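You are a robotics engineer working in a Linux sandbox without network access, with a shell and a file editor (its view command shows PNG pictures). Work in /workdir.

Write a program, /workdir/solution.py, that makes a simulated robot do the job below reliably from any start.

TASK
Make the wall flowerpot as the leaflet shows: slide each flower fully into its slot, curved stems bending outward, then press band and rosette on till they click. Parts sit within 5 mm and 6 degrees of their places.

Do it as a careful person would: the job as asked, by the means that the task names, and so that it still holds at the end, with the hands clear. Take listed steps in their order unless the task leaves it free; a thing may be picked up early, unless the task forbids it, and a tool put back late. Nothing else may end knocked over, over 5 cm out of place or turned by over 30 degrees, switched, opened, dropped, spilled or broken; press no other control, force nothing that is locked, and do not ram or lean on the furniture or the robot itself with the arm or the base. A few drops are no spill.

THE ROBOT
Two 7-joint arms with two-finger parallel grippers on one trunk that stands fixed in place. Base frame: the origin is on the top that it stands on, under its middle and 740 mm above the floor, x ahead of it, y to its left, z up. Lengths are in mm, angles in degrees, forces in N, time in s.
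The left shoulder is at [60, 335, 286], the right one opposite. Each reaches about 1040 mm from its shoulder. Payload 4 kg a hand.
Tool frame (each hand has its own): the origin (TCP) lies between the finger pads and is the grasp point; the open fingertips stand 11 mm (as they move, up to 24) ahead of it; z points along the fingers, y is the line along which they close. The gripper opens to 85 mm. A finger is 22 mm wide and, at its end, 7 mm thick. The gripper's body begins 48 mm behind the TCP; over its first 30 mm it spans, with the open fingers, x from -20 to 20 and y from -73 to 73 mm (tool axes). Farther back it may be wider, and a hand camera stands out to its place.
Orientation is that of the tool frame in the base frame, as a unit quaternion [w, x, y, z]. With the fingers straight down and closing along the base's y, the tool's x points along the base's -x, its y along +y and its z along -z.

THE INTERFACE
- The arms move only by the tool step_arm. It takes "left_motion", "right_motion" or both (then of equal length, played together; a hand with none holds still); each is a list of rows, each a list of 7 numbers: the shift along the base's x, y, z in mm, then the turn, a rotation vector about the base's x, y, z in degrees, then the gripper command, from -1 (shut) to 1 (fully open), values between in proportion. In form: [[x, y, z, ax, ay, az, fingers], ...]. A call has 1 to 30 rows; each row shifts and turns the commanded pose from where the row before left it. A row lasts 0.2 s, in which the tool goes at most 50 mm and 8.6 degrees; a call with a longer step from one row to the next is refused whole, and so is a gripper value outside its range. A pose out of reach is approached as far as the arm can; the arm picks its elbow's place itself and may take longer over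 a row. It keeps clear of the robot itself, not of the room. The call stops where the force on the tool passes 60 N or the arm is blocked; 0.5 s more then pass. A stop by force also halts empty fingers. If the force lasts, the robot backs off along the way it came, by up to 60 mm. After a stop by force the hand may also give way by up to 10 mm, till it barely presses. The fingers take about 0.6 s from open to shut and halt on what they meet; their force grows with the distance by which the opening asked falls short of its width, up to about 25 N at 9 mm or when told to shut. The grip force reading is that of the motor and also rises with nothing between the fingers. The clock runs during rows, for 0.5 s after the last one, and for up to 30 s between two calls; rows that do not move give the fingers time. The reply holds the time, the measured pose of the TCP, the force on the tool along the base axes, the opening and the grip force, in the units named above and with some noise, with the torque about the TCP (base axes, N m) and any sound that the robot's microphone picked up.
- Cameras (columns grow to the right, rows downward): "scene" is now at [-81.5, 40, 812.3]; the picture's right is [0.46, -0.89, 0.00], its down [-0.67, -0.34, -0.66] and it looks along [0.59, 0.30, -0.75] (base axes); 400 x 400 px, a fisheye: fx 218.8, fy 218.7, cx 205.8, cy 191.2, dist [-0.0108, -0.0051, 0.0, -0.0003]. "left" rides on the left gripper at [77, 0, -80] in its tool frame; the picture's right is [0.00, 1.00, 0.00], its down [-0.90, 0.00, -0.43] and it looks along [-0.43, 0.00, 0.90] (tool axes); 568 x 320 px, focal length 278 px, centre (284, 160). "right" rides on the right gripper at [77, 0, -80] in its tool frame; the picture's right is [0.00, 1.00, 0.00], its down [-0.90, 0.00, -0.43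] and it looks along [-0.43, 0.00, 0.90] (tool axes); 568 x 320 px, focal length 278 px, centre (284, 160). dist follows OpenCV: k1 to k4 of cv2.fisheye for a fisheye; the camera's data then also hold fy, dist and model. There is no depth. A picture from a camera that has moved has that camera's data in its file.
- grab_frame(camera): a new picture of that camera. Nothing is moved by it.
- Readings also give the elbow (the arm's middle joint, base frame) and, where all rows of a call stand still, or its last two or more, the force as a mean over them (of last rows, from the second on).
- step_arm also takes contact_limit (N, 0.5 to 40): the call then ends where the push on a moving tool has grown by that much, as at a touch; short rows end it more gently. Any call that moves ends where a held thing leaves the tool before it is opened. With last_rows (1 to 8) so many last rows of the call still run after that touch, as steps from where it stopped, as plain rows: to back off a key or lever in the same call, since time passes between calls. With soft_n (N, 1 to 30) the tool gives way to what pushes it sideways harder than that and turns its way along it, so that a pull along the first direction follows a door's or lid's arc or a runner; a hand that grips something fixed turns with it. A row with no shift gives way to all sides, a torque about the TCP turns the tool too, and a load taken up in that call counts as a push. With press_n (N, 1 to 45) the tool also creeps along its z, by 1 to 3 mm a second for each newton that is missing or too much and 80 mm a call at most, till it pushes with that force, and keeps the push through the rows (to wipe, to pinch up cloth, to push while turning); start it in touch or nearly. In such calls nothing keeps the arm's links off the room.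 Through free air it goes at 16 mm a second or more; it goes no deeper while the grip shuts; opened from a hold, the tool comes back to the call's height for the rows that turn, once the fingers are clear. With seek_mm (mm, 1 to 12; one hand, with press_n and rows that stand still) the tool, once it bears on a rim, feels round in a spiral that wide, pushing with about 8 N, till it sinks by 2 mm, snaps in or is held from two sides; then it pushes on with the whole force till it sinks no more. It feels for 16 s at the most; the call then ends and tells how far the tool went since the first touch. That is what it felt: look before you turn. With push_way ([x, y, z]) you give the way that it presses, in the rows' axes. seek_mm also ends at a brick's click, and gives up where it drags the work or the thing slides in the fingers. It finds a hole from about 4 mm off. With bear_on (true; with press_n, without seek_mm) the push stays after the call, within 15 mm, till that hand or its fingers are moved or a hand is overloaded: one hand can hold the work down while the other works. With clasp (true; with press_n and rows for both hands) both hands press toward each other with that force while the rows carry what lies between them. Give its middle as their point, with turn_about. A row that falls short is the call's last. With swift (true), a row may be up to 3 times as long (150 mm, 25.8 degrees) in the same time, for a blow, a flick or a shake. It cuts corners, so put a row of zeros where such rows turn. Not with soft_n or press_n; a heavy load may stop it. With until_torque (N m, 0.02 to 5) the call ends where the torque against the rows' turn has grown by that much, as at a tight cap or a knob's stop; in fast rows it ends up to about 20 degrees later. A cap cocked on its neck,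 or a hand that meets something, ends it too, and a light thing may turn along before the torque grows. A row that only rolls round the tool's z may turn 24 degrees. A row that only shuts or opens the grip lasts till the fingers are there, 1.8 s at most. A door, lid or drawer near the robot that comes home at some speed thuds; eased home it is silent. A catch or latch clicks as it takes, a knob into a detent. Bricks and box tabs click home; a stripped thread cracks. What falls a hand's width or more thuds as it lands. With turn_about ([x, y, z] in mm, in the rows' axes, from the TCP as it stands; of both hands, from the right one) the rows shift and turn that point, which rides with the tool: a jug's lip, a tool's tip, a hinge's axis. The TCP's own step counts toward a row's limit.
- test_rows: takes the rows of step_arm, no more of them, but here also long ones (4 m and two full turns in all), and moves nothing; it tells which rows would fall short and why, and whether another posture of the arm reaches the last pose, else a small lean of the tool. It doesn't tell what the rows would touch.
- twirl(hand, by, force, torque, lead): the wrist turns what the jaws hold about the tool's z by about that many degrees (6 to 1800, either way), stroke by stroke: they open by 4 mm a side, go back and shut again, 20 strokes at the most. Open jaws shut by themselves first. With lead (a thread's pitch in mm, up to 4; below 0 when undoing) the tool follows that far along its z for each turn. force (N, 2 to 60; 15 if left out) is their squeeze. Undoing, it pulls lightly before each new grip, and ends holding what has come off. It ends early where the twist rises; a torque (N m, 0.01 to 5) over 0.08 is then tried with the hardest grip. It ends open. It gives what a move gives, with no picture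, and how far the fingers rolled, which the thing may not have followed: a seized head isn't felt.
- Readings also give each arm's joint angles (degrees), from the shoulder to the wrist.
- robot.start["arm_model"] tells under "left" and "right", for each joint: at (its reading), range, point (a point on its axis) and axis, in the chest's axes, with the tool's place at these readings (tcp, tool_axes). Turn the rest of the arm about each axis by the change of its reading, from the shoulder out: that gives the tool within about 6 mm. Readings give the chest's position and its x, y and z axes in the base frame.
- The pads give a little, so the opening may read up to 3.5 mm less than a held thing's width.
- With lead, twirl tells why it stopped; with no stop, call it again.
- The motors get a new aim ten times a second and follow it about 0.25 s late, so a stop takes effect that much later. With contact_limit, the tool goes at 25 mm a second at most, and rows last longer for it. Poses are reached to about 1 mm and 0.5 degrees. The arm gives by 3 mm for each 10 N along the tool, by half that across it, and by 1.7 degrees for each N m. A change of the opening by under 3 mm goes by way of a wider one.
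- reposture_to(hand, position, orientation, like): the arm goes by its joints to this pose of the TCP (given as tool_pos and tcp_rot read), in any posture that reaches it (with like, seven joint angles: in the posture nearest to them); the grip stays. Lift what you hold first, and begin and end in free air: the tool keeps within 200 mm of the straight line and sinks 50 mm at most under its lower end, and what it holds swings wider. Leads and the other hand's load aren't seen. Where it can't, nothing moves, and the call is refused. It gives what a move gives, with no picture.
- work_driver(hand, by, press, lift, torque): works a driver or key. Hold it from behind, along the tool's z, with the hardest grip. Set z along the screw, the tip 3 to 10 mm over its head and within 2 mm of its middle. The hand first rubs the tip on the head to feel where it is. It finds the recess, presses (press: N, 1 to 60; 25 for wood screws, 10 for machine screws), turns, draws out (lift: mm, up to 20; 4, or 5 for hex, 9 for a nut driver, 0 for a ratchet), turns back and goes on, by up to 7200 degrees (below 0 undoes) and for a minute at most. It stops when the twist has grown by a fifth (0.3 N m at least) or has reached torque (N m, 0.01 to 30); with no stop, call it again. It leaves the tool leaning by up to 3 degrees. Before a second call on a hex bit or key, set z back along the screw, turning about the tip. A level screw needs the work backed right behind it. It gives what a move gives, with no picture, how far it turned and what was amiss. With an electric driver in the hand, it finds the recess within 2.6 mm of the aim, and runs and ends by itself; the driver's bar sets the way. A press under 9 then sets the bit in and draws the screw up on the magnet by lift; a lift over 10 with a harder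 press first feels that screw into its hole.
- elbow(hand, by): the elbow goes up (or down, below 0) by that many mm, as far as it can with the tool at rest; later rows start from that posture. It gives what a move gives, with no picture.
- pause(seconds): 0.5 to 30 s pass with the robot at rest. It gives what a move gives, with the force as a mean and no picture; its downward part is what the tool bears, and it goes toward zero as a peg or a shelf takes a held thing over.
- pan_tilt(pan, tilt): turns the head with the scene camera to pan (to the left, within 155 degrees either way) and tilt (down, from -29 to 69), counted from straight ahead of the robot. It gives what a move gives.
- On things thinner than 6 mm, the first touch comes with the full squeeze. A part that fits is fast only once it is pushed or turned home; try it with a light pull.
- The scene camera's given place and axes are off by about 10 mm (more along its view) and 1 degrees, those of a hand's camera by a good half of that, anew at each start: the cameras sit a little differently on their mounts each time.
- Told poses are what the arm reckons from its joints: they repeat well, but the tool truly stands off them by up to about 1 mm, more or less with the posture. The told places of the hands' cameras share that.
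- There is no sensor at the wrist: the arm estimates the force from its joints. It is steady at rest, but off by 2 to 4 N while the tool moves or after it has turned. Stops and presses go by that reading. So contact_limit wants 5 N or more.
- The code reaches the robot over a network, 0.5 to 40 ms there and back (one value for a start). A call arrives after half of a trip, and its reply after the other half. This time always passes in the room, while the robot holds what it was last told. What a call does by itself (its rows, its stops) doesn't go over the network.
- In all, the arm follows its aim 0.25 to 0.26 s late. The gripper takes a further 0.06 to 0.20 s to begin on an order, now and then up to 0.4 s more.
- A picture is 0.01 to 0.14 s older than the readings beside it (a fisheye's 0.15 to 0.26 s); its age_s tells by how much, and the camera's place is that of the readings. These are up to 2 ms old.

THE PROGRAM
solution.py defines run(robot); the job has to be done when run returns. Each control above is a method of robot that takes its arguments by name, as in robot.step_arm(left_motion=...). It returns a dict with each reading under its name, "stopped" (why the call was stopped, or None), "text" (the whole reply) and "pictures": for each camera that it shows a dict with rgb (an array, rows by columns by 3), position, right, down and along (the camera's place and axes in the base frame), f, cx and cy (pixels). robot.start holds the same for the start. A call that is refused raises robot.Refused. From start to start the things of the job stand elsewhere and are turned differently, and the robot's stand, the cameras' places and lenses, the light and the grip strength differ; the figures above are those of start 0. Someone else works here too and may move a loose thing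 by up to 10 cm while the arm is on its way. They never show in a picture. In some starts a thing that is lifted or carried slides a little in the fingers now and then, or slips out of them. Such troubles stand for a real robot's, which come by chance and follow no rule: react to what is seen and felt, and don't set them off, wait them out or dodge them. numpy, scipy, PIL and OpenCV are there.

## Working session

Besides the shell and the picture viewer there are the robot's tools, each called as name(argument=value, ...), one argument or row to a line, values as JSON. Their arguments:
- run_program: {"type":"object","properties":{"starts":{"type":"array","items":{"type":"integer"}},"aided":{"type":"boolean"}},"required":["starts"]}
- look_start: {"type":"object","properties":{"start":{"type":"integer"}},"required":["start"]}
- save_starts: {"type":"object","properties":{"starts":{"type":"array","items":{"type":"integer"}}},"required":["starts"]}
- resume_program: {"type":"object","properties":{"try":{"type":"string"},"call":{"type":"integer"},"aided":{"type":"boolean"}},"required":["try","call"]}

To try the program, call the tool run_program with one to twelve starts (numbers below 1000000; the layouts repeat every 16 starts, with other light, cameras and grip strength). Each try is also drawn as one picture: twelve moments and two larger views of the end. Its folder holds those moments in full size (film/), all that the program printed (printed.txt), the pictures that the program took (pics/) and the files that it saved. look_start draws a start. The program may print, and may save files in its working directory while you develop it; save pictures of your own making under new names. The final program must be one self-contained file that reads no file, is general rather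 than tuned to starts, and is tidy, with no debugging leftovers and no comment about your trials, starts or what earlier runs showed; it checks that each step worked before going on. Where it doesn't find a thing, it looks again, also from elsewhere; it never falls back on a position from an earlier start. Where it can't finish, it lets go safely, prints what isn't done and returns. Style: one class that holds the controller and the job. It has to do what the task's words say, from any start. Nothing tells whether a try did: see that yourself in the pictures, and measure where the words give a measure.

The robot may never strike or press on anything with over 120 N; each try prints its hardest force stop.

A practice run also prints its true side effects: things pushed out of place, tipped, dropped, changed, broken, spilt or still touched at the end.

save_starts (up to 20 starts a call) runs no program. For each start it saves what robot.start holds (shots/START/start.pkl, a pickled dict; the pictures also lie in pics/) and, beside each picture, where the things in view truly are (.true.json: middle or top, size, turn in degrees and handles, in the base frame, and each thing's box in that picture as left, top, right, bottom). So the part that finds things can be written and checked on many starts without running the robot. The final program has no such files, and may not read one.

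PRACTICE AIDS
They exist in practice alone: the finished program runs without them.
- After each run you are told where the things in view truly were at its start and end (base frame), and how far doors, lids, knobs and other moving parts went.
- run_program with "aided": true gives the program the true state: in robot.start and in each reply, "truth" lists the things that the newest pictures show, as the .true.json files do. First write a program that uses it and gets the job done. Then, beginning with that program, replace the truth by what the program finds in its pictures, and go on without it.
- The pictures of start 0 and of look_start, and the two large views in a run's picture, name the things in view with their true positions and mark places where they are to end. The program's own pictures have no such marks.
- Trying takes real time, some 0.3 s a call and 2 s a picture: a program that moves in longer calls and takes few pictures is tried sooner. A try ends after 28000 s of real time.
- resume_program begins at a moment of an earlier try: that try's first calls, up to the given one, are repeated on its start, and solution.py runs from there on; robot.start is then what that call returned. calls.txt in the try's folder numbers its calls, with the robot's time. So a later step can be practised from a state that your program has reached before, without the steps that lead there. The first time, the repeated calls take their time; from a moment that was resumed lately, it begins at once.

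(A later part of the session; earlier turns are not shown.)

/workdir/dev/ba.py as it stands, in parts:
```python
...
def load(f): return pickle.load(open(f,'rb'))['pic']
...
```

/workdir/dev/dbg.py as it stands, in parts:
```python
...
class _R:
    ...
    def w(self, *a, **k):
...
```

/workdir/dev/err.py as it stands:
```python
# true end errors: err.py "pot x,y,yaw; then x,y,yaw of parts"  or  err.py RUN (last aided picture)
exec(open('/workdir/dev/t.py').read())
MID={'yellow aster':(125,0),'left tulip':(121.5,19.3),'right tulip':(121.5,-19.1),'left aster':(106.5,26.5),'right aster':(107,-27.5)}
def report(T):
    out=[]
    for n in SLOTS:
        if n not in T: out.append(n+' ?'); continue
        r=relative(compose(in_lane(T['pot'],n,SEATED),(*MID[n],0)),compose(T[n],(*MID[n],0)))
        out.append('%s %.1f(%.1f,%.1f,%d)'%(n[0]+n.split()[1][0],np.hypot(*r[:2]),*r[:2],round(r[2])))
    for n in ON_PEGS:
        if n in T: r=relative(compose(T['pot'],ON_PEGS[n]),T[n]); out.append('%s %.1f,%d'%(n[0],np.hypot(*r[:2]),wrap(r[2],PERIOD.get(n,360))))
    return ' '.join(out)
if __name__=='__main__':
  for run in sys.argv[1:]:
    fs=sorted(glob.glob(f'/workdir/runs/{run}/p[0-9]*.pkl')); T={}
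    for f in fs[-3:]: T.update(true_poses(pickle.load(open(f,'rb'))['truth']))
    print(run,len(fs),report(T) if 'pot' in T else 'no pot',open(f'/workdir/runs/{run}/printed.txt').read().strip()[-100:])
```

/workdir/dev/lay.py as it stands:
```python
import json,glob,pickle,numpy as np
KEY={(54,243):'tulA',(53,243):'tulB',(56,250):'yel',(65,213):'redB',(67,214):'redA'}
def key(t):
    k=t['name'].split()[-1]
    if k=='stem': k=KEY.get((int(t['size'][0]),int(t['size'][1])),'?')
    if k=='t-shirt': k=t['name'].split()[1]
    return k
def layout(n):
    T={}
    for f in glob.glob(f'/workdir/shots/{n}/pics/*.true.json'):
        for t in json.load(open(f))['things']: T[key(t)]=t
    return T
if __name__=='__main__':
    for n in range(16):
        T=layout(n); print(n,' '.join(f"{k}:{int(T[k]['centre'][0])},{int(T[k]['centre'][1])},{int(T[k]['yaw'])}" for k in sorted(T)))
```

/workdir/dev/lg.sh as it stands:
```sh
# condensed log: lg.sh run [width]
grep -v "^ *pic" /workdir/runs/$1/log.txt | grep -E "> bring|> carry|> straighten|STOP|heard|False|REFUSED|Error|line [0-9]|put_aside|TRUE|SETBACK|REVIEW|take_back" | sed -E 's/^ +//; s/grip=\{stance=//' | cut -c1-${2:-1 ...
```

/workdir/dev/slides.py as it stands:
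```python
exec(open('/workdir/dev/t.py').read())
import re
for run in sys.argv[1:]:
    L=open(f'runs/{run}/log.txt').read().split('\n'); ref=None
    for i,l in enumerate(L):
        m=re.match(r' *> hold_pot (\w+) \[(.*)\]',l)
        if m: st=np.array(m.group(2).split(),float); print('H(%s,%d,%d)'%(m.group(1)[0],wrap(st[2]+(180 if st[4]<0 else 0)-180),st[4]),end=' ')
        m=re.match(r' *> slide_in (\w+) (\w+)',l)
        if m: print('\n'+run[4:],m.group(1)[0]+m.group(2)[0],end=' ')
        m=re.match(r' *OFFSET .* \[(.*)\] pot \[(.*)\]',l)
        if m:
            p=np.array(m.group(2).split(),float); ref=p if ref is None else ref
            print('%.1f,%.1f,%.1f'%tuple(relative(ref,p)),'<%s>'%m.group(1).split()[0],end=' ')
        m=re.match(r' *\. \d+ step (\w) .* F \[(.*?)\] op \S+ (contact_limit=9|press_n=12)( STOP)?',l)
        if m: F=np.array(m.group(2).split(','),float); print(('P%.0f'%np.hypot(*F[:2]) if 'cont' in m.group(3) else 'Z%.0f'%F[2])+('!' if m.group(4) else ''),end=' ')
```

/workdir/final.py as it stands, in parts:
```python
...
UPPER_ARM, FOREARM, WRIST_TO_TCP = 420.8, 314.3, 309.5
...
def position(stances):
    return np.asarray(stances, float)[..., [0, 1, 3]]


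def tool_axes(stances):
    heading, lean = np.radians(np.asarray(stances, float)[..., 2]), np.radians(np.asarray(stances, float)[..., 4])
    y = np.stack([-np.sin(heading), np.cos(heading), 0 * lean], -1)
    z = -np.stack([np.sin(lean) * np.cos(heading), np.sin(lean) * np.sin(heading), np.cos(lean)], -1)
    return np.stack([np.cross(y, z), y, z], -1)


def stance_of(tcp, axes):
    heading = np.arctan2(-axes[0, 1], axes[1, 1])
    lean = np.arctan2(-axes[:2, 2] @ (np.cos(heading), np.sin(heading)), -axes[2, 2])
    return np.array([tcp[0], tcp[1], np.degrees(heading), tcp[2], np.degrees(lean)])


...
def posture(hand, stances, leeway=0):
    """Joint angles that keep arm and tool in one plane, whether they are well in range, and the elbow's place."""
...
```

```bash
cd /workdir; python dev/err.py 026_start{7,8,9,10,11}; python dev/slides.py 026_start{7,8,9,10,11}; echo; for r in 7 8 9 10 11; do echo "== $r"; sh dev/lg.sh 026_start$r 200 | grep -v "held thing left\|> bring\|contact_limit=6" | sed -E 's/\{hand=//; s/goal=//; s/STOP the force.*/STOP/'; done
```

```text
026_start7 116 ya 0.7(0.3,0.6,0) lt 1.9(1.4,1.3,0) rt 1.2(1.0,-0.7,0) la 1.9(0.1,1.9,1) ra 1.7(0.9,-1.4,-1) b 0.4,0 r 0.6,-16 The flowerpot is finished.
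026_start8 45 ya 1.0(0.7,0.7,0) lt 70.1(70.0,1.3,1) rt 808.2(467.5,659.3,146) la 617.4(577.6,-218.2,178) ra 469.2(228.8,409.6,132) b 250.5,-39 the slot of the left tulip
Not done: left tulip, right tulip, left aster, right aster, band, rosette
026_start9 89 ya 0.7(0.1,-0.7,-1) lt 0.6(0.5,-0.3,0) rt 3.0(-0.8,-2.9,-1) la 0.4(-0.3,0.3,0) ra 2.6(-0.4,-2.5,-2) b 0.3,0 r 0.8,0 The flowerpot is finished.
026_start10 91 ya 3.8(3.7,0.7,0) lt 2.1(2.0,-0.7,-1) rt 4.0(3.6,1.6,1) la 2.3(2.3,0.1,0) ra 2.2(2.1,-0.8,-1) b 0.6,0 r 1.4,1 The flowerpot is finished.
026_start11 91 ya 0.7(0.5,0.5,0) lt 0.6(0.5,0.3,0) rt 1.0(0.8,0.6,1) la 1.2(0.5,1.1,1) ra 1.4(0.8,-1.1,0) b 0.2,0 r 0.9,0 The flowerpot is finished.

start7 ya 0.0,0.0,0.0 <60.4> H(r,40,35) Z12 2.5,0.2,0.2 <57.7> 
start7 ya 1.6,0.1,0.1 <64.1> H(r,40,35) Z12 3.8,0.6,0.0 <61.9> P1 4.2,0.6,0.2 <3.9> P5 4.2,1.0,-0.1 <-0.6> 
start7 lt 2.3,-0.7,0.1 <70.8> H(r,40,-35) Z12 4.1,-0.5,0.1 <69.0> P2 4.1,-0.6,0.2 <3.6> P2 4.9,-0.5,0.1 <0.5> 
start7 rt 1.6,-1.7,-0.6 <70.6> H(r,40,-35) Z11 4.8,-1.8,-0.6 <68.4> P2 5.2,-1.5,-0.7 <2.7> P6 5.4,-1.6,-0.7 <1.2> 
start7 la 4.7,-1.4,-0.5 <88.3> H(r,40,35) Z12 6.5,-1.1,-0.5 <86.5> P2 7.0,0.7,1.3 <25.6> P6 7.0,0.7,0.9 <0.3> 
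start7 ra 5.6,-1.3,0.6 <89.2> H(r,40,35) Z12 8.0,-0.9,0.5 <87.3> P0 8.8,-2.1,-0.7 <25.0> P5 9.0,-2.0,-0.8 <0.4> P1 P0 Z12 Z12 
start8 ya 0.0,0.0,0.0 <63.3> H(l,-40,-20) Z13 -0.0,-0.3,0.1 <63.6> P3 0.3,-0.4,0.0 <3.1> P5 -1.0,-0.8,0.7 <-0.1> 
start8 lt -0.3,-0.1,0.0 <70.2> H(l,-40,-35) 
start8 lt -1.5,-0.5,0.1 <70.3> H(l,-40,-20) 
start8 lt -1.8,-0.5,0.0 <70.4> H(l,-40,35) 
start8 lt -1.7,-0.1,0.0 <70.5> H(l,-40,20) 
start8 lt 
start9 ya 0.0,0.0,0.0 <60.6> H(r,40,35) Z12 1.5,0.4,-0.1 <59.2> P0 2.6,2.1,0.3 <4.0> P3 1.8,1.3,0.5 <-2.2> 
start9 lt 0.7,1.4,0.6 <73.9> H(r,40,-35) Z13 3.6,1.8,0.8 <71.1> P3 4.2,2.3,0.6 <4.8> P3 4.0,2.2,0.5 <0.6> 
start9 rt 0.5,-0.3,0.2 <73.1> H(r,40,-35) Z12 2.9,-0.3,0.3 <70.9> P1 3.8,0.2,0.3 <2.8> P3 3.0,-0.7,0.3 <0.7> 
start9 la 2.6,0.4,0.4 <90.9> H(r,40,35) Z11 4.3,1.1,0.4 <89.1> P2 4.8,1.9,0.9 <24.7> P6 5.2,2.4,0.8 <0.6> 
start9 ra 3.1,0.5,1.1 <91.7> H(r,40,-35) Z12 5.0,1.0,1.3 <90.5> P1 5.9,1.1,0.8 <24.5> P4 5.9,1.2,0.8 <0.6> P1 Z10 Z13 
start10 ya 0.0,0.0,0.0 <60.7> H(r,80,-20) Z12 -0.4,0.6,0.0 <61.0> P1 -4.1,2.3,-0.3 <8.9> P6 -4.3,2.5,-0.4 <0.2> 
start10 lt -1.6,-0.6,-0.6 <66.4> H(r,80,-20) Z11 -1.7,0.3,-0.6 <66.4> P1 -2.0,0.7,-0.3 <6.9> P4 -2.8,0.9,-0.4 <0.4> 
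start10 rt -3.0,0.2,-0.1 <66.3> H(r,80,-20) Z12 -2.4,0.8,-0.6 <66.1> P1 -3.2,0.6,0.0 <6.5> P4 -3.2,1.0,-0.3 <0.5> 
start10 la -2.8,0.9,0.0 <87.1> H(r,80,-20) Z11 -3.2,1.4,-0.3 <86.9> P2 -3.8,2.2,0.3 <27.5> P2 -3.9,2.5,0.4 <-0.1> 
start10 ra -3.8,0.7,0.6 <86.3> H(r,80,20) Z12 -4.0,1.1,0.7 <86.6> P1 -4.0,1.4,0.6 <29.8> P3 -4.4,2.0,0.6 <-0.0> P0 P0 Z11 Z-2 
start11 ya 0.0,0.0,0.0 <63.4> H(r,0,35) Z12 1.6,-0.8,0.4 <61.6> P3 1.8,-0.7,0.1 <3.9> P6 2.5,-1.3,0.4 <-0.9> 
start11 lt 1.5,-0.7,1.1 <74.0> H(r,0,-35) Z12 3.5,-1.5,0.5 <72.2> P1 3.8,-1.8,0.5 <3.4> P5 4.2,-1.9,0.4 <1.2> 
start11 rt 3.4,-2.5,0.5 <74.6> H(r,0,-35) Z12 5.7,-3.3,0.4 <72.2> P4 6.0,-3.4,0.2 <5.0> P6 6.5,-3.6,0.2 <1.3> 
start11 la 4.2,-2.3,0.3 <93.6> H(r,0,35) Z12 7.1,-3.6,0.1 <91.7> P4 7.8,-3.9,0.1 <25.6> P7 7.8,-4.8,0.0 <0.9> 
start11 ra 7.3,-5.6,0.1 <92.5> H(r,0,35) Z11 9.0,-6.1,0.0 <90.8> P2 9.3,-6.5,-0.3 <24.9> P6 9.3,-6.6,-0.3 <0.7> P0 Z10 Z12 
== 7
> carry pot left [-15.4 3.6 45.0 56.4 12.0]} [190.0 520.0 67.5]}
SETBACK InterruptedError('the pot is not between the fingers')
> carry pot left [-15.4 3.6 45.0 56.4 12.0]} [190.0 520.0 67.5]}
> put_aside left aster
> carry left aster left [144.5 9.5 23.0 26.6 0.0]} [460.0 680.0 -118.2]}
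SETBACK InterruptedError('the left aster is not between the fingers')
> put_aside left aster
> carry left aster left [144.5 9.5 23.0 26.6 0.0]} [460.0 660.0 -127.1]}
> put_aside rosette
> carry rosette left [0.0 0.0 144.0 25.0 0.0]} [60.0 900.0 -3.1]}
. 100 step l 223.70 [220.1, 610.3, 34.8] F [-0.7, 0.0, -0.3] op 56.40 contact_limit=8 STOP
SETBACK InterruptedError('the fingers came down on something at the rosette')
> put_aside rosette
> carry rosette left [0.0 0.0 144.0 25.0 0.0]} [60.0 900.0 -3.3]}
. 111 step l 236.70 [220.4, 610.0, 35.0] F [-0.2, -0.2, 1.8] op 56.40 contact_limit=8 STOP
SETBACK InterruptedError('the fingers came down on something at the rosette')
> put_aside rosette
> carry rosette left [0.0 0.0 144.0 25.0 0.0]} [60.0 900.0 -3.7]}
. 122 step l 250.00 [220.0, 609.7, 34.9] F [-0.9, -0.4, 0.0] op 56.40 contact_limit=8 STOP
SETBACK InterruptedError('the fingers came down on something at the rosette')
> put_aside rosette
> carry rosette left [0.0 0.0 144.0 25.0 0.0]} [60.0 900.0 -3.2]}
. 133 step l 263.40 [220.7, 610.2, 34.9] F [1.0, 0.9, 0.2] op 56.40 contact_limit=8 STOP
SETBACK InterruptedError('the fingers came down on something at the rosette')
> put_aside rosette
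> carry rosette left [0.0 0.0 108.0 25.0 0.0]} [60.0 900.0 -2.7]}
> carry yellow aster left [149.0 0.0 180.0 27.1 0.0]} [213.6 576.8 67.7]}
SETBACK InterruptedError('the yellow aster is no longer where it was')
> carry yellow aster left [149.0 0.0 180.0 27.1 0.0]} [212.9 579.4 67.6]}
> carry left tulip left [130.2 1.9 4.6 29.4 -20.0]} [178.4 597.6 83.5]}
> carry right tulip left [136.0 -2.6 175.4 27.1 0.0]} [251.6 568.0 51.7]}
> carry left aster left [144.5 9.5 23.0 26.6 0.0]} [139.8 616.5 98.9]}
> carry right aster left [139.5 -6.4 -23.0 28.9 -20.0]} [293.9 555.2 36.5]}
REVIEW pot [193.0 523.0 67.0] ya [1.9 -0.6 1.8]3.6 lt [2.8 -0.3 0.5]2.9 rt [1.8 -0.2 1.7]3.9 la [2.8 -0.7 0.9]3.0 ra [1.5 1.3 -0.8]2.0
> straighten yellow aster
> straighten right tulip
REVIEW pot [193.2 523.0 67.1] ya [0.8 0.8 -0.1]1.2 lt [2.5 0.1 0.4]2.7 rt [1.8 0.3 -0.1]1.8 la [2.8 -0.4 0.8]3.1 ra [1.0 1.1 -0.8]1.5
> carry band left [-3.0 0.0 -90.0 26.4 0.0]} [207.2 556.2 67.1]}
. 529 step l 973.90 [206.4, 555.1, 54.6] F [-0.3, -1.2, 11.8] op 26.00 press_n=12 {'heard': 'snap'}
REVIEW pot [192.9 525.3 67.3] ya [-0.5 0.4 -0.4]0.4 lt [0.8 -0.0 0.1]0.8 rt [0.5 0.3 -0.6]1.2 la [1.0 0.1 0.4]1.4 ra [0.3 0.7 -1.3]2.1 band [-0.1 -0.2 0.1]
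> carry rosette left [6.1 4.4 36.0 27.5 20.0]} [185.6 507.8 67.3]}
. 559 step l 1041.50 [184.9, 514.6, 57.6] F [0.1, -1.6, 0.1] op 39.30 contact_limit=8 {'heard': 'snap'}
REVIEW pot [192.4 524.8 67.1] ya [0.1 0.2 -0.2]0.3 lt [1.1 -0.2 0.2]1.1 rt [1.2 0.2 -0.4]1.4 la [1.0 -0.4 0.6]1.3 ra [0.9 1.0 -1.2]1.8 band [-0.1 -0.1 0.2] rosette [1.4 -0.1 -15.7]
== 8
> put_aside band
> carry band right [-3.0 0.0 -90.0 26.4 0.0]} [20.0 160.0 13.8]}
> carry pot left [-19.0 0.0 0.0 54.7 0.0]} [160.0 -60.0 52.5]}
> carry yellow aster left [149.0 0.0 0.0 27.1 0.0]} [197.0 -9.5 52.7]}
> carry left tulip right [136.0 2.6 184.6 27.1 0.0]} [166.3 13.5 69.3]}
REFUSED reposture_to [121.37204201635052, -94.7999279559486, 115.1328202716551] it found no way there; nothing moved
SETBACK InterruptedError('the left hand did not get to its place')
REFUSED reposture_to [126.48744029621776, -94.86178187773477, 115.50278299960134] it found no way there; nothing moved
SETBACK InterruptedError('the left hand did not get to its place')
REFUSED reposture_to [120.7937360248357, -96.1833031529606, 115.1328202716551] it found no way there; nothing moved
SETBACK InterruptedError('the left hand did not get to its place')
REFUSED reposture_to [126.05332483626208, -94.71331284733384, 115.50278299960134] it found no way there; nothing moved
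SETBACK InterruptedError('the left hand did not get to its place')
SETBACK LookupError("the hands can't get at the slot of the left tulip")
== 9
> put_aside rosette
> carry rosette left [7.5 -0.0 180.0 27.5 -20.0]} [40.0 880.0 2.5]}
> carry pot left [-15.4 -3.6 315.0 56.4 12.0]} [190.0 500.0 67.5]}
< carry False
> carry pot left [-15.4 -3.6 315.0 56.4 12.0]} [190.0 500.0 67.5]}
> put_aside left aster
> carry left aster left [144.5 9.5 23.0 26.6 0.0]} [400.0 780.0 -270.5]}
> carry yellow aster left [149.0 0.0 180.0 27.1 0.0]} [213.7 559.2 67.6]}
> carry left tulip left [130.2 1.9 4.6 29.4 -20.0]} [177.4 579.2 84.1]}
> carry right tulip left [136.0 -2.6 175.4 27.1 0.0]} [249.4 552.6 52.1]}
> carry left aster left [144.5 9.5 23.0 26.6 0.0]} [137.4 597.6 99.9]}
> carry right aster left [149.5 -12.6 -23.0 28.9 20.0]} [292.7 537.8 36.4]}
REVIEW pot [189.0 506.2 68.7] ya [2.4 -0.6 0.2]2.4 lt [2.8 -0.1 -1.0]3.5 rt [2.8 -0.3 -0.1]2.8 la [2.3 -0.5 0.2]2.3 ra [2.0 -0.3 0.3]2.0
> straighten left tulip
REVIEW pot [188.5 506.1 68.7] ya [2.4 -0.9 0.1]2.6 lt [1.8 0.7 -0.2]1.9 rt [2.9 -0.3 -0.2]3.0 la [2.2 -0.4 0.0]2.2 ra [2.2 -0.9 0.4]2.4
> carry band left [-3.0 0.0 -90.0 26.4 0.0]} [201.6 539.6 68.7]}
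. 416 step l 837.30 [202.0, 536.3, 54.9] F [-0.6, 1.6, 10.5] op 25.90 press_n=12 {'heard': 'snap'}
REVIEW pot [188.8 510.9 68.9] ya [0.7 -0.3 -0.7]2.0 lt [1.5 -0.5 -0.1]1.7 rt [1.6 0.6 -1.5]3.0 la [1.3 -0.1 0.2]1.3 ra [1.1 0.8 -1.5]2.7 band [-0.4 -0.1 -0.3]
> carry rosette left [7.5 -0.0 180.0 27.5 -20.0]} [182.0 493.1 68.9]}
. 443 step l 894.50 [185.4, 499.6, 55.7] F [-0.1, -0.8, 13.2] op 40.60 press_n=12 {'heard': 'snap'}
REVIEW pot [189.0 512.3 69.0] ya [0.3 -0.2 -0.9]2.2 lt [1.2 -0.6 -0.1]1.4 rt [1.1 0.6 -1.8]3.2 la [0.8 -0.4 0.3]0.9 ra [0.8 0.5 -1.7]3.1 band [-0.8 -0.1 -0.3] rosette [0.7 0.1 0.1]
== 10
> put_aside rosette
> carry rosette right [7.5 -0.0 180.0 27.5 -20.0]} [20.0 200.0 -16.0]}
> carry pot right [-19.0 0.0 135.0 54.7 0.0]} [160.0 220.0 -15.0]}
> carry yellow aster left [149.0 0.0 180.0 27.1 0.0]} [221.2 202.7 -15.1]}
> carry left tulip left [136.0 2.6 4.6 27.1 0.0]} [229.1 243.3 0.5]}
> carry right tulip left [77.0 0.0 180.0 27.1 0.0]} [209.4 166.7 -31.5]}
> put_aside left aster
> carry left aster left [139.5 6.4 23.0 28.9 -20.0]} [380.0 380.0 -194.7]}
> carry left aster left [77.0 0.0 0.0 27.1 0.0]} [242.7 286.2 16.6]}
> carry right aster left [144.5 -9.5 -23.0 26.6 0.0]} [198.4 124.2 -46.7]}
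REVIEW pot [156.0 223.7 -14.9] ya [1.2 -0.3 -0.6]1.9 lt [-0.1 1.0 -1.9]2.9 rt [1.5 -0.4 1.2]2.6 la [-1.2 0.4 0.2]0.7 ra [-0.8 0.2 -0.2]0.2
> straighten left tulip
REVIEW pot [155.4 224.1 -14.7] ya [2.0 -0.1 -1.1]3.1 lt [0.2 -0.8 -0.3]1.5 rt [2.2 -0.1 0.7]2.6 la [-0.9 -0.6 -0.2]1.1 ra [-0.1 0.4 -0.5]0.6
> straighten yellow aster
REVIEW pot [156.0 224.4 -14.7] ya [1.3 -0.4 -0.1]1.4 lt [-0.1 0.1 -0.5]0.9 rt [1.9 -0.6 0.8]2.1 la [-1.2 0.3 -0.3]0.4 ra [-0.3 -0.7 -0.3]1.3
> carry band right [-3.0 8.0 -90.0 28.7 -20.0]} [190.8 215.3 -14.7]}
. 432 step r 894.90 [190.3, 224.1, 57.5] F [-1.3, -4.0, 11.0] op 26.00 press_n=12 {'heard': 'snap'}
REVIEW pot [156.5 224.8 -14.7] ya [1.3 0.2 -0.4]1.5 lt [-0.5 -0.2 -0.6]1.5 rt [1.8 0.5 0.3]2.1 la [-0.6 0.1 -0.5]0.9 ra [0.1 0.8 -0.9]1.0 band [0.2 0.0 -0.1]
> carry rosette right [7.5 -0.0 180.0 27.5 -20.0]} [138.1 229.7 -14.7]}
. 456 step r 935.00 [144.4, 228.1, 65.6] F [-0.5, -0.6, 0.0] op 40.80 contact_limit=8 STOP
. 457 step r 937.10 [143.8, 228.1, 57.3] F [0.3, -0.4, -2.5] op 40.80 press_n=12 {'heard': 'snap'}
REVIEW pot [155.8 225.3 -14.6] ya [1.9 1.0 -0.7]2.2 lt [0.2 -0.1 -0.9]2.0 rt [2.7 1.1 0.1]3.0 la [1.2 0.1 -0.9]2.1 ra [0.7 1.1 -0.8]1.3 band [0.2 -0.0 -0.0] rosette [1.7 0.0 0.6]
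== 11
> put_aside right tulip
> carry right tulip left [130.2 -1.9 -4.6 29.4 -20.0]} [40.0 660.0 -86.4]}
> put_aside left aster
> carry left aster left [144.5 9.5 23.0 26.6 0.0]} [380.0 500.0 -268.4]}
> carry pot left [-15.4 3.6 45.0 56.4 12.0]} [205.0 540.0 97.5]}
> carry yellow aster left [149.0 0.0 0.0 27.1 0.0]} [195.9 604.7 97.3]}
> carry left tulip left [68.8 0.0 0.0 29.4 -20.0]} [157.6 604.7 113.3]}
> carry right tulip left [130.2 -1.9 -4.6 29.4 -20.0]} [234.9 616.3 81.3]}
> carry left aster left [144.5 9.5 23.0 26.6 0.0]} [113.6 604.1 129.1]}
> carry right aster left [139.5 -6.4 -23.0 28.9 -20.0]} [283.7 626.2 64.9]}
REVIEW pot [207.9 551.2 96.7] ya [1.0 -1.1 2.0]3.3 lt [1.6 -0.9 -0.0]1.9 rt [1.7 -0.2 0.9]2.4 la [0.9 -0.7 0.5]1.1 ra [1.3 0.5 -0.0]1.4
> straighten yellow aster
REVIEW pot [209.1 550.9 96.9] ya [1.3 0.2 0.0]1.3 lt [2.3 -0.7 -0.0]2.4 rt [1.4 -0.7 1.2]2.3 la [1.8 -0.7 0.5]2.0 ra [0.7 -1.4 0.6]1.6
> carry band left [-3.0 0.0 90.0 26.4 0.0]} [204.7 586.7 96.9]}
. 415 step l 878.20 [206.5, 584.0, 55.3] F [-1.4, -1.7, 10.5] op 25.90 press_n=12 {'heard': 'snap'}
REVIEW pot [209.3 552.7 97.0] ya [0.4 0.3 -0.0]0.5 lt [1.2 -0.2 -0.0]1.3 rt [1.2 -0.6 0.9]1.8 la [0.7 -0.2 0.7]1.4 ra [0.8 -0.6 -0.1]1.1 band [0.2 -0.1 -0.1]
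> carry rosette left [7.5 0.0 0.0 27.5 20.0]} [211.6 533.8 97.0]}
SETBACK InterruptedError('the rosette is not between the fingers')
> carry rosette left [7.5 0.0 0.0 27.5 20.0]} [211.6 533.8 97.0]}
. 458 step l 949.30 [210.3, 540.9, 56.1] F [-0.7, -0.3, 11.7] op 40.70 press_n=12 {'heard': 'snap'}
REVIEW pot [209.6 552.7 96.8] ya [0.4 0.5 0.2]1.0 lt [1.3 -0.2 0.3]1.3 rt [1.2 -0.3 1.1]2.4 la [0.8 -0.6 1.1]1.8 ra [0.6 -0.6 0.2]0.8 band [0.2 -0.1 0.0] rosette [1.6 -0.1 -0.3]
```

```bash
cd /workdir && L=runs/026_start7/log.txt; awk '/> bring pot/{c++} c>=1' $L | sed -n '1,135p' | grep -v "advance\|@call" | sed -E 's/^ +//' | cut -c1-175
```

```text
> bring pot
> carry pot {hand=left grip={stance=[-15.4 3.6 45.0 56.4 12.0]} goal=[190.0 520.0 67.5]}
> find left pot [382.0 554.4 -131.3 121.4 12.0]
. 31 repo r 120.50 [290.1, -689.6, 299.7] F [-1.2, -9.3, 2.7] op 85.30
. 32 repo l 123.50 [363.4, 553.5, 177.9] F [-8.1, -0.5, 1.9] op 85.30
pic p014 left
fit pot {pose=[366.3 557.1 -176.3] score=0.94 seen=1.00 spread=0.27} moved [0.1 -0.1 0.0] lift 0.00
> take left pot {stance=[-15.4 3.6 45.0 56.4 12.0]}
. 34 repo l 124.90 [382.1, 555.1, 115.8] F [-7.5, -1.2, 2.4] op 85.30
pic p015 left
fit pot {pose=[365.7 557.1 -176.3] score=1.00 seen=1.00 spread=0.21} moved [0.6 -0.1 0.0] lift 0.00
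. 36 step l 126.30 [382.0, 555.0, 116.3] F [-7.5, -2.0, 2.4] op 29.90
. 37 step l 127.20 [381.7, 554.2, 82.7] F [-7.6, 0.0, 2.3] op 29.90
. 38 step l 128.80 [380.6, 555.0, 56.6] F [0.6, -3.0, 0.7] op 29.90 contact_limit=8
. 39 step l 129.90 [381.0, 554.4, 56.4] F [-0.3, -2.3, -0.4] op 5.70
. 40 step l 132.10 [381.2, 554.7, 121.3] F [-0.7, -2.0, -2.1] op 0.00 STOP the held thing left the tool; the commanded p
SETBACK InterruptedError('the pot is not between the fingers')
> let_go
. 41 step l 133.20 [381.2, 554.7, 121.3] F [-0.4, -2.5, -1.7] op 29.90
. 42 step l 134.40 [381.2, 554.7, 121.3] F [-0.9, -2.5, -1.4] op 85.30
> find left pot [381.2 554.7 -131.2 121.3 11.9]
. 43 repo l 135.60 [362.6, 553.9, 178.3] F [0.4, -1.1, -2.3] op 85.30
pic p016 left
fit pot {pose=[378.5 555.2 -174.0] score=0.93 seen=1.00 spread=0.25} moved [-12.8 2.8 2.2] lift 0.00
> bring pot
> carry pot {hand=left grip={stance=[-15.4 3.6 45.0 56.4 12.0]} goal=[190.0 520.0 67.5]}
> find left pot [394.3 553.3 -129.0 121.4 12.0]
. 45 repo l 136.80 [376.1, 551.8, 177.7] F [-0.5, 0.0, -0.9] op 85.30
pic p017 left
fit pot {pose=[378.6 555.1 -174.0] score=0.94 seen=1.00 spread=0.26} moved [-0.1 0.1 0.0] lift 0.00
> take left pot {stance=[-15.4 3.6 45.0 56.4 12.0]}
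. 47 repo l 138.20 [394.6, 553.4, 116.3] F [-0.1, -0.6, 1.0] op 85.30
pic p018 left
fit pot {pose=[378.3 555.1 -174.1] score=0.99 seen=1.00 spread=0.19} moved [0.3 0.0 -0.0] lift 0.00
. 49 step l 139.40 [394.4, 553.3, 116.0] F [0.0, -0.7, 0.8] op 29.90
. 50 step l 140.40 [394.3, 553.0, 82.2] F [-0.1, -1.3, -0.1] op 29.90
. 51 step l 141.90 [393.4, 553.6, 55.9] F [0.9, -0.5, -1.9] op 29.90 contact_limit=8
. 52 step l 143.10 [393.4, 553.6, 56.0] F [0.5, -1.2, -0.6] op 5.70
. 53 step l 144.80 [393.7, 553.0, 121.4] F [-0.8, 0.3, -3.2] op 5.70
. 54 repo l 148.00 [323.4, 537.8, 121.2] F [-1.1, -0.7, -2.6] op 5.70
. 55 repo l 151.20 [252.3, 522.7, 121.6] F [-0.4, -0.6, -2.3] op 5.70
. 56 repo l 154.40 [180.9, 507.7, 121.5] F [0.5, 0.9, -2.4] op 5.70
< carry True
> put_down pot {hand=left grip={stance=[-15.4 3.6 45.0 56.4 12.0]} goal=[190.0 520.0 67.5]}
. 57 step l 157.50 [180.8, 506.8, 56.8] F [-1.1, -2.0, 0.4] op 5.70 contact_limit=8
. 58 step l 158.40 [180.9, 506.9, 56.8] F [0.0, -1.9, -0.2] op 29.90
. 59 step l 159.60 [180.4, 507.0, 117.4] F [-0.2, -1.5, -2.0] op 29.90
. 60 step l 160.70 [180.9, 507.0, 117.4] F [-0.9, -1.7, -1.0] op 85.30
> find left pot [180.8 507.1 -247.5 116.9 12.0]
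. 61 repo l 162.30 [188.6, 523.4, 177.7] F [-0.9, -0.8, 0.0] op 85.30
pic p019 left
fit pot {pose=[189.1 517.1 67.7] score=0.94 seen=1.00 spread=0.28} moved [-3.0 -0.3 0.2] lift 0.00
> bring yellow aster
> put_aside left aster
> carry left aster {hand=left grip={stance=[144.5 9.5 23.0 26.6 0.0]} goal=[460.0 680.0 -118.2]}
> find left left aster [250.3 793.3 -155.2 91.6 0.0]
. 63 repo l 167.90 [263.2, 788.0, 177.3] F [-2.2, -1.8, 0.1] op 85.30
pic p020 left
fit left aster {pose=[393.7 806.9 -178.1] score=1.00 seen=1.00 spread=0.30} moved [0.7 0.4 0.1] lift 0.00
> take left left aster {stance=[144.5 9.5 23.0 26.6 0.0]}
. 65 repo l 169.70 [249.8, 792.9, 86.7] F [0.0, -2.1, 1.0] op 85.30
pic p021 left
fit left aster {pose=[394.0 806.4 -178.2] score=0.97 seen=0.87 spread=0.30} moved [-0.3 0.5 -0.1] lift 0.00
. 67 step l 171.20 [249.7, 792.2, 86.9] F [-0.3, -1.7, 1.2] op 35.60
. 68 step l 172.10 [249.9, 792.3, 52.3] F [-0.2, -0.9, 0.9] op 35.60
. 69 step l 173.70 [249.7, 792.4, 26.3] F [-0.2, -0.4, 0.1] op 35.60 contact_limit=8
. 70 step l 174.60 [249.7, 792.4, 26.4] F [-0.2, -1.4, 0.9] op 25.50
. 71 step l 176.30 [250.2, 792.0, 91.6] F [-1.0, 0.4, -0.5] op 25.50
. 72 repo l 178.80 [300.5, 711.5, 91.3] F [-0.8, 2.2, -0.4] op 0.00 STOP the held thing left the tool; the commanded p {'stopped (left hand)': 'the held thing left the tool; t
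SETBACK InterruptedError('the left aster is not between the fingers')
> let_go
. 73 step l 179.90 [300.5, 711.6, 91.3] F [0.0, 1.8, -0.3] op 35.90
. 74 step l 181.20 [300.5, 711.6, 91.3] F [0.0, 1.3, -0.2] op 85.30
> find left left aster [300.5 711.5 -135.4 91.3 0.1]
. 75 repo l 182.60 [314.5, 710.8, 177.8] F [-0.6, 1.1, -1.4] op 85.30
pic p022 left
fit left aster {pose=[396.9 811.9 -150.2] score=0.36 seen=1.00 spread=1.72} moved [17.9 -48.5 8.3] lift 0.00
fit left aster {pose=[417.2 777.6 -172.1] score=0.97 seen=1.00 spread=0.32} moved [-0.0 0.0 -0.0] lift 0.00
> bring yellow aster
> put_aside left aster
> carry left aster {hand=left grip={stance=[144.5 9.5 23.0 26.6 0.0]} goal=[460.0 660.0 -127.1]}
> find left left aster [275.3 748.4 -149.1 91.6 0.0]
. 77 repo l 185.30 [288.7, 744.4, 177.6] F [0.3, 0.3, 0.7] op 85.30
pic p023 left
fit left aster {pose=[417.6 777.2 -172.1] score=1.00 seen=1.00 spread=0.31} moved [-0.4 0.4 -0.0] lift 0.00
> take left left aster {stance=[144.5 9.5 23.0 26.6 0.0]}
. 79 repo l 187.10 [275.9, 747.8, 86.6] F [-1.1, -1.3, 1.0] op 85.30
pic p024 left
fit left aster {pose=[417.5 776.8 -172.2] score=0.97 seen=0.88 spread=0.29} moved [0.2 0.4 -0.1] lift 0.00
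. 81 step l 188.30 [276.0, 748.0, 86.5] F [-1.2, -0.9, -0.1] op 36.40
. 82 step l 189.30 [275.4, 747.3, 52.8] F [-1.1, -0.6, -0.4] op 36.40
. 83 step l 190.80 [275.7, 747.8, 26.0] F [-0.2, 0.0, -0.3] op 36.40 contact_limit=8
. 84 step l 192.00 [275.9, 747.7, 26.0] F [0.0, -1.7, -0.3] op 25.50
. 85 step l 193.70 [275.4, 747.7, 91.4] F [1.7, 0.0, -0.4] op 25.50
. 86 repo l 196.20 [327.6, 643.9, 92.0] F [0.1, -1.5, -0.1] op 25.50
. 87 repo l 198.80 [380.0, 538.3, 91.9] F [2.1, 1.2, -0.2] op 25.50
< carry True
> put_down left aster {hand=left grip={stance=[144.5 9.5 23.0 26.6 0.0]} goal=[460.0 660.0 -127.1]}
. 88 step l 202.00 [380.4, 538.8, 26.9] F [-0.2, -0.7, 1.8] op 24.40 contact_limit=8
. 89 step l 202.90 [380.3, 538.7, 27.0] F [0.0, -0.9, 1.4] op 36.40
. 90 step l 204.00 [380.1, 538.1, 87.9] F [-0.1, -0.9, -0.9] op 36.40
. 91 step l 205.30 [380.3, 539.1, 87.2] F [0.4, -0.5, -0.7] op 85.30
> find left left aster [380.4 539.0 -104.1 87.1 0.0]
. 92 repo l 207.80 [392.5, 545.8, 177.5] F [-0.7, -1.3, -0.8] op 85.30
pic p025 left
fit left aster {pose=[459.3 656.9 -127.2] score=0.99 seen=1.00 spread=0.33} moved [2.9 1.3 -0.1] lift 0.00
> bring yellow aster
> put_aside rosette
> carry rosette {hand=left grip={stance=[0.0 0.0 144.0 25.0 0.0]} goal=[60.0 900.0 -3.1]}
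> find left rosette [220.5 610.1 140.9 90.0 0.0]
. 94 repo l 216.90 [216.1, 614.5, 177.3] F [-0.8, -1.1, -0.7] op 85.30
pic p026 left
fit rosette {pose=[220.4 610.5 -3.2] score=1.00 seen=1.00 spread=0.30} moved [-0.1 0.4 -0.1] lift 0.00
> take left rosette {stance=[0.0 0.0 144.0 25.0 0.0]}
. 96 repo l 219.90 [220.3, 610.7, 85.0] F [-1.5, -2.7, 0.7] op 85.30
pic p027 left
fit rosette {pose=[220.1 610.4 -2.8] score=1.00 seen=1.00 spread=0.19} moved [-0.3 -0.2 0.4] lift 0.00
. 98 step l 221.10 [220.3, 610.6, 85.0] F [-1.7, -3.0, 1.0] op 56.40
. 99 step l 222.00 [219.8, 610.2, 50.3] F [-1.6, -1.9, -0.1] op 56.40
. 100 step l 223.70 [220.1, 610.3, 34.8] F [-0.7, 0.0, -0.3] op 56.40 contact_limit=8 STOP the force on the tool changed by as much as w
SETBACK InterruptedError('the fingers came down on something at the rosette')
> let_go
. 101 step l 224.80 [220.2, 610.1, 95.6] F [0.2, 1.3, -1.0] op 56.40
```

```bash
cd /workdir && L=runs/026_start7/log.txt; awk '/> bring rosette/{c++} c>=1' $L | sed -n '1,40p' | grep -v "advance\|@call" | sed -E 's/^ +//' | cut -c1-150; grep -A28 "carry rosette.*108.0" $L | grep -E "op 40|op 39|fit ros" | cut -c1-130; grep -h "op 39\.\|op 40\.\|op 41\." runs/02[456]*/log.txt | sed -E 's/.* op ([0-9.]+).*/\1/' | sort | uniq -c
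```

```text
> bring rosette
> carry rosette {hand=left grip={stance=[6.1 4.4 36.0 27.5 20.0]} goal=[185.6 507.8 67.3]}
> find left rosette [65.6 904.7 33.0 92.5 20.0]
. 539 repo l 1008.70 [64.2, 904.0, 177.2] F [3.0, 2.4, -0.2] op 85.30
pic p111 left
fit rosette {pose=[59.5 899.9 -2.6] score=1.00 seen=1.00 spread=0.30} moved [0.3 -0.7 0.4] lift 0.00
> take left rosette {stance=[6.1 4.4 36.0 27.5 20.0]}
. 541 repo l 1010.00 [65.9, 904.2, 86.9] F [3.5, 1.5, 0.5] op 85.30
pic p112 left
fit rosette {pose=[59.2 899.5 -2.1] score=1.00 seen=1.00 spread=0.21} moved [-0.3 -0.4 0.5] lift 0.00
. 543 step l 1011.20 [66.0, 904.0, 87.4] F [3.2, 2.0, 0.4] op 56.40
. 544 step l 1012.20 [65.0, 903.6, 52.9] F [2.8, 1.7, 0.1] op 56.40
. 545 step l 1013.80 [65.3, 903.4, 27.2] F [0.8, 0.2, -0.5] op 56.40 contact_limit=8
. 546 step l 1015.20 [65.4, 903.6, 27.7] F [0.9, 0.9, -1.0] op 40.80
. 547 step l 1016.90 [64.7, 903.4, 92.4] F [-0.2, -0.2, -2.2] op 40.80
. 548 repo l 1019.20 [109.4, 865.6, 92.7] F [-1.4, 0.4, 0.0] op 40.80
. 549 repo l 1021.50 [152.7, 827.6, 92.7] F [-3.8, -0.4, -0.2] op 40.80
. 550 repo l 1024.00 [196.4, 788.6, 92.3] F [-5.4, 0.6, -0.2] op 40.80
. 551 repo l 1026.70 [239.9, 749.7, 92.8] F [-7.7, -0.7, -0.4] op 39.30
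. 552 repo l 1029.40 [225.5, 690.8, 93.0] F [-6.8, -0.7, -1.1] op 39.30
. 553 repo l 1031.90 [211.6, 632.3, 92.2] F [-8.2, 0.0, 0.7] op 39.30
. 554 repo l 1034.10 [197.9, 574.0, 92.8] F [-8.3, -1.0, -1.5] op 39.30
. 555 repo l 1036.20 [184.1, 515.0, 92.2] F [-6.6, 0.0, -2.6] op 39.30
< carry True
> press_on rosette {hand=left grip={stance=[6.1 4.4 36.0 27.5 20.0]} goal=[185.6 507.8 67.3]}
> aim_at_pegs rosette {hand=left grip={stance=[6.1 4.4 36.0 27.5 20.0]} goal=[185.6 507.8 67.3]}
. 556 step l 1037.00 [184.0, 514.9, 116.8] F [-7.9, -0.4, -1.5] op 39.30
pic p113 left
fit rosette {pose=[184.8 507.5 51.9] score=1.00 seen=0.99 spread=0.15} moved [-0.5 0.6 -15.4] lift 89.33
fit pot {pose=[193.3 524.7 67.3] score=0.74 seen=0.38 spread=0.26} moved [-0.4 -0.6 -0.0] lift 0.00
< aim_at_pegs [184.7 514.5 103.3 56.5 20.0]
. 558 step l 1038.00 [184.9, 514.4, 70.3] F [-5.9, -1.0, 0.0] op 39.30
. 559 step l 1041.50 [184.9, 514.6, 57.6] F [0.1, -1.6, 0.1] op 39.30 contact_limit=8 {'heard': 'snap'}
. 560 step l 1043.70 [185.0, 514.9, 56.3] F [0.7, -1.0, 12.3] op 39.30 press_n=12
> snug_up left [184.7 514.5 103.3 56.5 20.0]
. 561 step l 1044.60 [185.0, 514.9, 56.4] F [1.9, 0.2, 4.3] op 39.30
. 562 step l 1045.50 [185.0, 514.9, 56.4] F [0.1, 0.0, 4.1] op 39.30 contact_limit=12
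. 563 step l 1046.90 [185.0, 514.9, 56.3] F [-2.1, 0.7, 0.0] op 56.40
. 564 step l 1048.00 [185.0, 515.1, 115.7] F [-1.8, -1.2, -1.7] op 56.40
. 565 step l 1049.10 [185.0, 515.2, 115.6] F [-2.1, -1.6, -1.7] op 85.30
          fit rosette {pose=[220.5 610.5 -3.3] score=1.00 seen=1.00 spread=0.30} moved [0.2 -0.1 -0.6] lift 0.00
          fit rosette {pose=[220.0 610.1 -3.1] score=1.00 seen=1.00 spread=0.19} moved [-0.4 -0.3 0.2] lift 0.00
          . 145 step l 279.70 [220.1, 609.8, 25.1] F [0.8, -2.5, 2.3] op 40.80
        . 146 step l 281.40 [220.2, 609.7, 90.0] F [0.5, -3.1, -0.5] op 40.80
        . 147 repo l 282.80 [166.2, 707.1, 89.4] F [0.9, -2.6, -0.4] op 40.80
        . 148 repo l 284.30 [113.0, 803.5, 90.0] F [-1.0, -0.9, -0.3] op 40.80
        . 149 repo l 285.90 [60.5, 900.3, 89.9] F [0.6, -2.1, 0.2] op 40.80
        . 150 step l 289.10 [60.0, 899.6, 25.4] F [-0.7, 1.5, -0.7] op 40.80 contact_limit=8
          fit rosette {pose=[59.2 900.6 -3.0] score=1.00 seen=1.00 spread=0.30} moved [-0.8 0.6 -0.2] lift 0.00
     11 39.30
     18 40.60
     31 40.70
     81 40.80
     20 40.90
```

```bash
cd /workdir && grep -n "reposture" runs/026_start8/calls.txt | tail -12 | cut -c1-260; grep -E "REFUSED|hold_pot" runs/026_start8/log.txt | sed -E 's/^ +//' | cut -c1-150; grep -A1 "> hold_pot" runs/026_start8/log.txt | grep repo
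```

```text
162:162 345.9 s reposture_to
163:163 347.3 s reposture_to
165:165 348.9 s reposture_to
167:167 350.4 s reposture_to
169:169 351.2 s reposture_to
170:170 352.5 s reposture_to
172:172 354.1 s reposture_to
174:174 355.6 s reposture_to
176:176 356.4 s reposture_to
177:177 357.7 s reposture_to
179:179 359.3 s reposture_to
181:181 366.0 s reposture_to
> hold_pot left [-44.3 5.3 320.0 55.5 -20.0]
> hold_pot left [-48.6 8.9 320.0 55.1 -35.0]
REFUSED reposture_to [121.37204201635052, -94.7999279559486, 115.1328202716551] it found no way there; nothing moved
> hold_pot left [-44.3 5.3 320.0 55.5 -20.0]
REFUSED reposture_to [126.48744029621776, -94.86178187773477, 115.50278299960134] it found no way there; nothing moved
> hold_pot left [-48.6 8.9 140.0 55.1 35.0]
REFUSED reposture_to [120.7937360248357, -96.1833031529606, 115.1328202716551] it found no way there; nothing moved
> hold_pot left [-44.3 5.3 140.0 55.5 20.0]
REFUSED reposture_to [126.05332483626208, -94.71331284733384, 115.50278299960134] it found no way there; nothing moved
        . 98 repo l 251.40 [127.2, -93.9, 115.8] F [-1.0, -0.3, -0.7] op 85.30
        REFUSED reposture_to [121.37204201635052, -94.7999279559486, 115.1328202716551] it found no way there; nothing moved
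        REFUSED reposture_to [126.48744029621776, -94.86178187773477, 115.50278299960134] it found no way there; nothing moved
        REFUSED reposture_to [120.7937360248357, -96.1833031529606, 115.1328202716551] it found no way there; nothing moved
        REFUSED reposture_to [126.05332483626208, -94.71331284733384, 115.50278299960134] it found no way there; nothing moved
```

```bash
cd /workdir && grep -h -B3 REFUSED runs/02[3-6]*/log.txt | grep -E "REFUSED|> find|> take|> hold|> watch" | sed -E 's/^ +//; s/it found.*//' | cut -c1-120; cat > /tmp/t21.py <<'E'
exec(open('/workdir/dev/t.py').read())
def gaps(h,st):
    j,f,el=posture(h,st); w=position(st)-WRIST_TO_TCP*tool_axes(st)[:,2]
    seg=lambda a,b: np.linalg.norm((a+np.linspace(0,1,30)[:,None]*(b-a))[:,:2],axis=1).min()
    return seg(el,w),np.hypot(*w[:2]),seg(w,position(st)),w
R=[]
for f in glob.glob('runs/02[3-6]*/p[0-9]*.pkl'):
    s=pickle.load(open(f,'rb'))['shot']; st=stance_of(*s['tool']); g=gaps(s['hand'],st)
    if g[0]<110: R.append((round(g[0]),round(g[1]),round(g[2]),s['hand'],tuple(st.round()),tuple(g[3].round()),f[5:-9]))
for r in sorted(set(R))[:32]: print(*[np.array(x) if isinstance(x,tuple) else x for x in r])
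print('refused')
for h,st in (('right',(145.9,112,-0.6,110,-20)),('right',(148.2,106.1,-8,110,-20)),('left',(126.5,-94.9,12.5,115.5,-20)),('left',(121.4,-94.8,12.5,115,-35))): print(h,st,gaps(h,np.array(st,float)))
E
python /tmp/t21.py
```

```text
> hold_pot right [145.9 112.0 -0.6 50.1 -20.0]
REFUSED reposture_to [145.94335028135117, 111.9792398573054, 110.12606416007986] 
> find right right aster [32.3 191.7 -171.1 87.1 0.0]
REFUSED reposture_to [39.929509832092876, 203.6022224597705, 177.79686742398042] 
> find right right aster [31.6 191.4 -171.5 91.6 0.0]
REFUSED reposture_to [39.30464490827962, 203.1946436216326, 177.79686742398042] 
> hold_pot right [148.2 106.1 -7.2 50.1 -20.0]
REFUSED reposture_to [148.1909543249568, 106.10441430669667, 110.12606416007986] 
REFUSED reposture_to [-83.96247831538017, 244.33778951444904, 91.5654359131023] 
> take right right aster {stance=[144.5 -9.5 -23.0 26.6 0.0]}
REFUSED reposture_to [-83.06140289957794, 244.55020910181787, 86.5654359131023] 
> watch_lane right aster {hand=right hold=[325.3 286.6 -118.2 50.4 -35.0] merit=30.17}
REFUSED reposture_to [182.83897367988132, 230.6840118636331, 217.79686742398047] 
> hold_pot left [-48.6 8.9 320.0 55.1 -35.0]
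REFUSED reposture_to [121.37204201635052, -94.7999279559486, 115.1328202716551] 
> hold_pot left [-44.3 5.3 320.0 55.5 -20.0]
REFUSED reposture_to [126.48744029621776, -94.86178187773477, 115.50278299960134] 
> hold_pot left [-48.6 8.9 140.0 55.1 35.0]
REFUSED reposture_to [120.7937360248357, -96.1833031529606, 115.1328202716551] 
> hold_pot left [-44.3 5.3 140.0 55.5 20.0]
REFUSED reposture_to [126.05332483626208, -94.71331284733384, 115.50278299960134] 
4 119 119 right [151. 110.  -0. 110. -20.] [ 44. 111. 401.] 024_start2
4 126 126 right [150. 104.  -7. 110. -20.] [ 45. 117. 401.] 025_start4
4 126 126 right [151. 116.  -0. 110. -20.] [ 46. 117. 401.] 024_start2
5 122 122 right [151. 113.  -0. 110. -20.] [ 45. 114. 401.] 024_start2
6 126 126 right [150. 104.  -7. 110. -20.] [ 44. 118. 400.] 025_start4
7 126 126 right [149. 105.  -7. 110. -20.] [ 43. 119. 400.] 025_start4
7 126 126 right [150. 104.  -7. 110. -20.] [ 43. 118. 401.] 025_start4
7 128 128 right [150. 120.  -0. 110. -20.] [ 44. 120. 400.] 024_start2
7 136 136 right [147. 113. 172. 110.  20.] [ 43. 128. 401.] 025_start4
7 168 168 right [ -18.  167. -145.  195.    0.] [-19. 166. 505.] 025_start6
8 120 120 right [146. 112. 179. 110.  20.] [ 40. 114. 401.] 024_start2
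8 126 126 right [147. 105. 173. 110.  20.] [ 41. 119. 400.] 025_start4
8 169 169 right [ -19.  168. -145.  195.   -0.] [-19. 168. 504.] 025_start6
9 122 122 right [145. 115. 180. 110.  20.] [ 38. 116. 400.] 024_start2
9 135 135 right [146. 114. 172. 110.  20.] [ 42. 129. 402.] 025_start4
17 120 120 left [127. -94.  13. 116. -20.] [  24. -117.  407.] 026_start8
17 186 186 right [  85.  194. -174.  178.   15.] [  6. 186. 478.] 025_start3
18 182 182 right [  84.  192. -173.  178.   15.] [  5. 182. 478.] 025_start6
18 183 183 right [  83.  192. -173.  178.   15.] [  5. 183. 477.] 025_start6
20 161 161 right [ -57.  150. -145.   87.   -0.] [-57. 150. 396.] 025_start6
21 189 150 left [  91. -120. -127.  178.   15.] [  43. -184.  476.] 025_start3
21 258 258 right [-83. 244. 167.  87.  -0.] [-82. 244. 396.] 025_start6
38 166 166 right [  40.  201. -151.  178.   15.] [-31. 163. 477.] 025_start3
42 229 229 right [ 177.  227. -165.  198.   15.] [ 99. 207. 497.] 025_start6
43 194 194 right [  31.  191. -171.   87.   -0.] [ 32. 191. 396.] 025_start3
45 146 146 right [116. 223.  65. 115. -20.] [ 71. 128. 406.] 026_start10
45 146 146 right [117. 223.  64. 115. -20.] [ 71. 127. 406.] 026_start10
45 147 147 right [116. 224.  65. 116. -20.] [ 71. 129. 407.] 026_start10
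46 146 146 right [ 114.  223. -114.  115.   20.] [ 71. 127. 406.] 026_start10
46 196 195 right [  40.  204. -171.  177.   15.] [-39. 192. 476.] 025_start3
48 147 147 right [119. 223.  65. 116. -20.] [ 74. 127. 407.] 026_start10
54 162 162 right [ 163.  171. -150.  197.   15.] [ 95. 131. 497.] 024_start0
refused
right (145.9, 112, -0.6, 110, -20) (np.float64(7.062244959940423), np.float64(119.98991358717946), np.float64(119.98991358717946), array([ 40.05, 113.11, 400.83]))
right (148.2, 106.1, -8, 110, -20) (np.float64(6.450595116858113), np.float64(128.38148776941776), np.float64(128.38148776941776), array([ 43.37, 120.83, 400.83]))
left (126.5, -94.9, 12.5, 115.5, -20) (np.float64(17.6900835595498), np.float64(120.06498303725141), np.float64(120.03248472940058), array([  23.15, -117.81,  406.33]))
left (121.4, -94.8, 12.5, 115, -35) (np.float64(100.7500093693961), np.float64(142.9802898321329), np.float64(118.82864613022205), array([ -51.91, -133.22,  368.53]))
```

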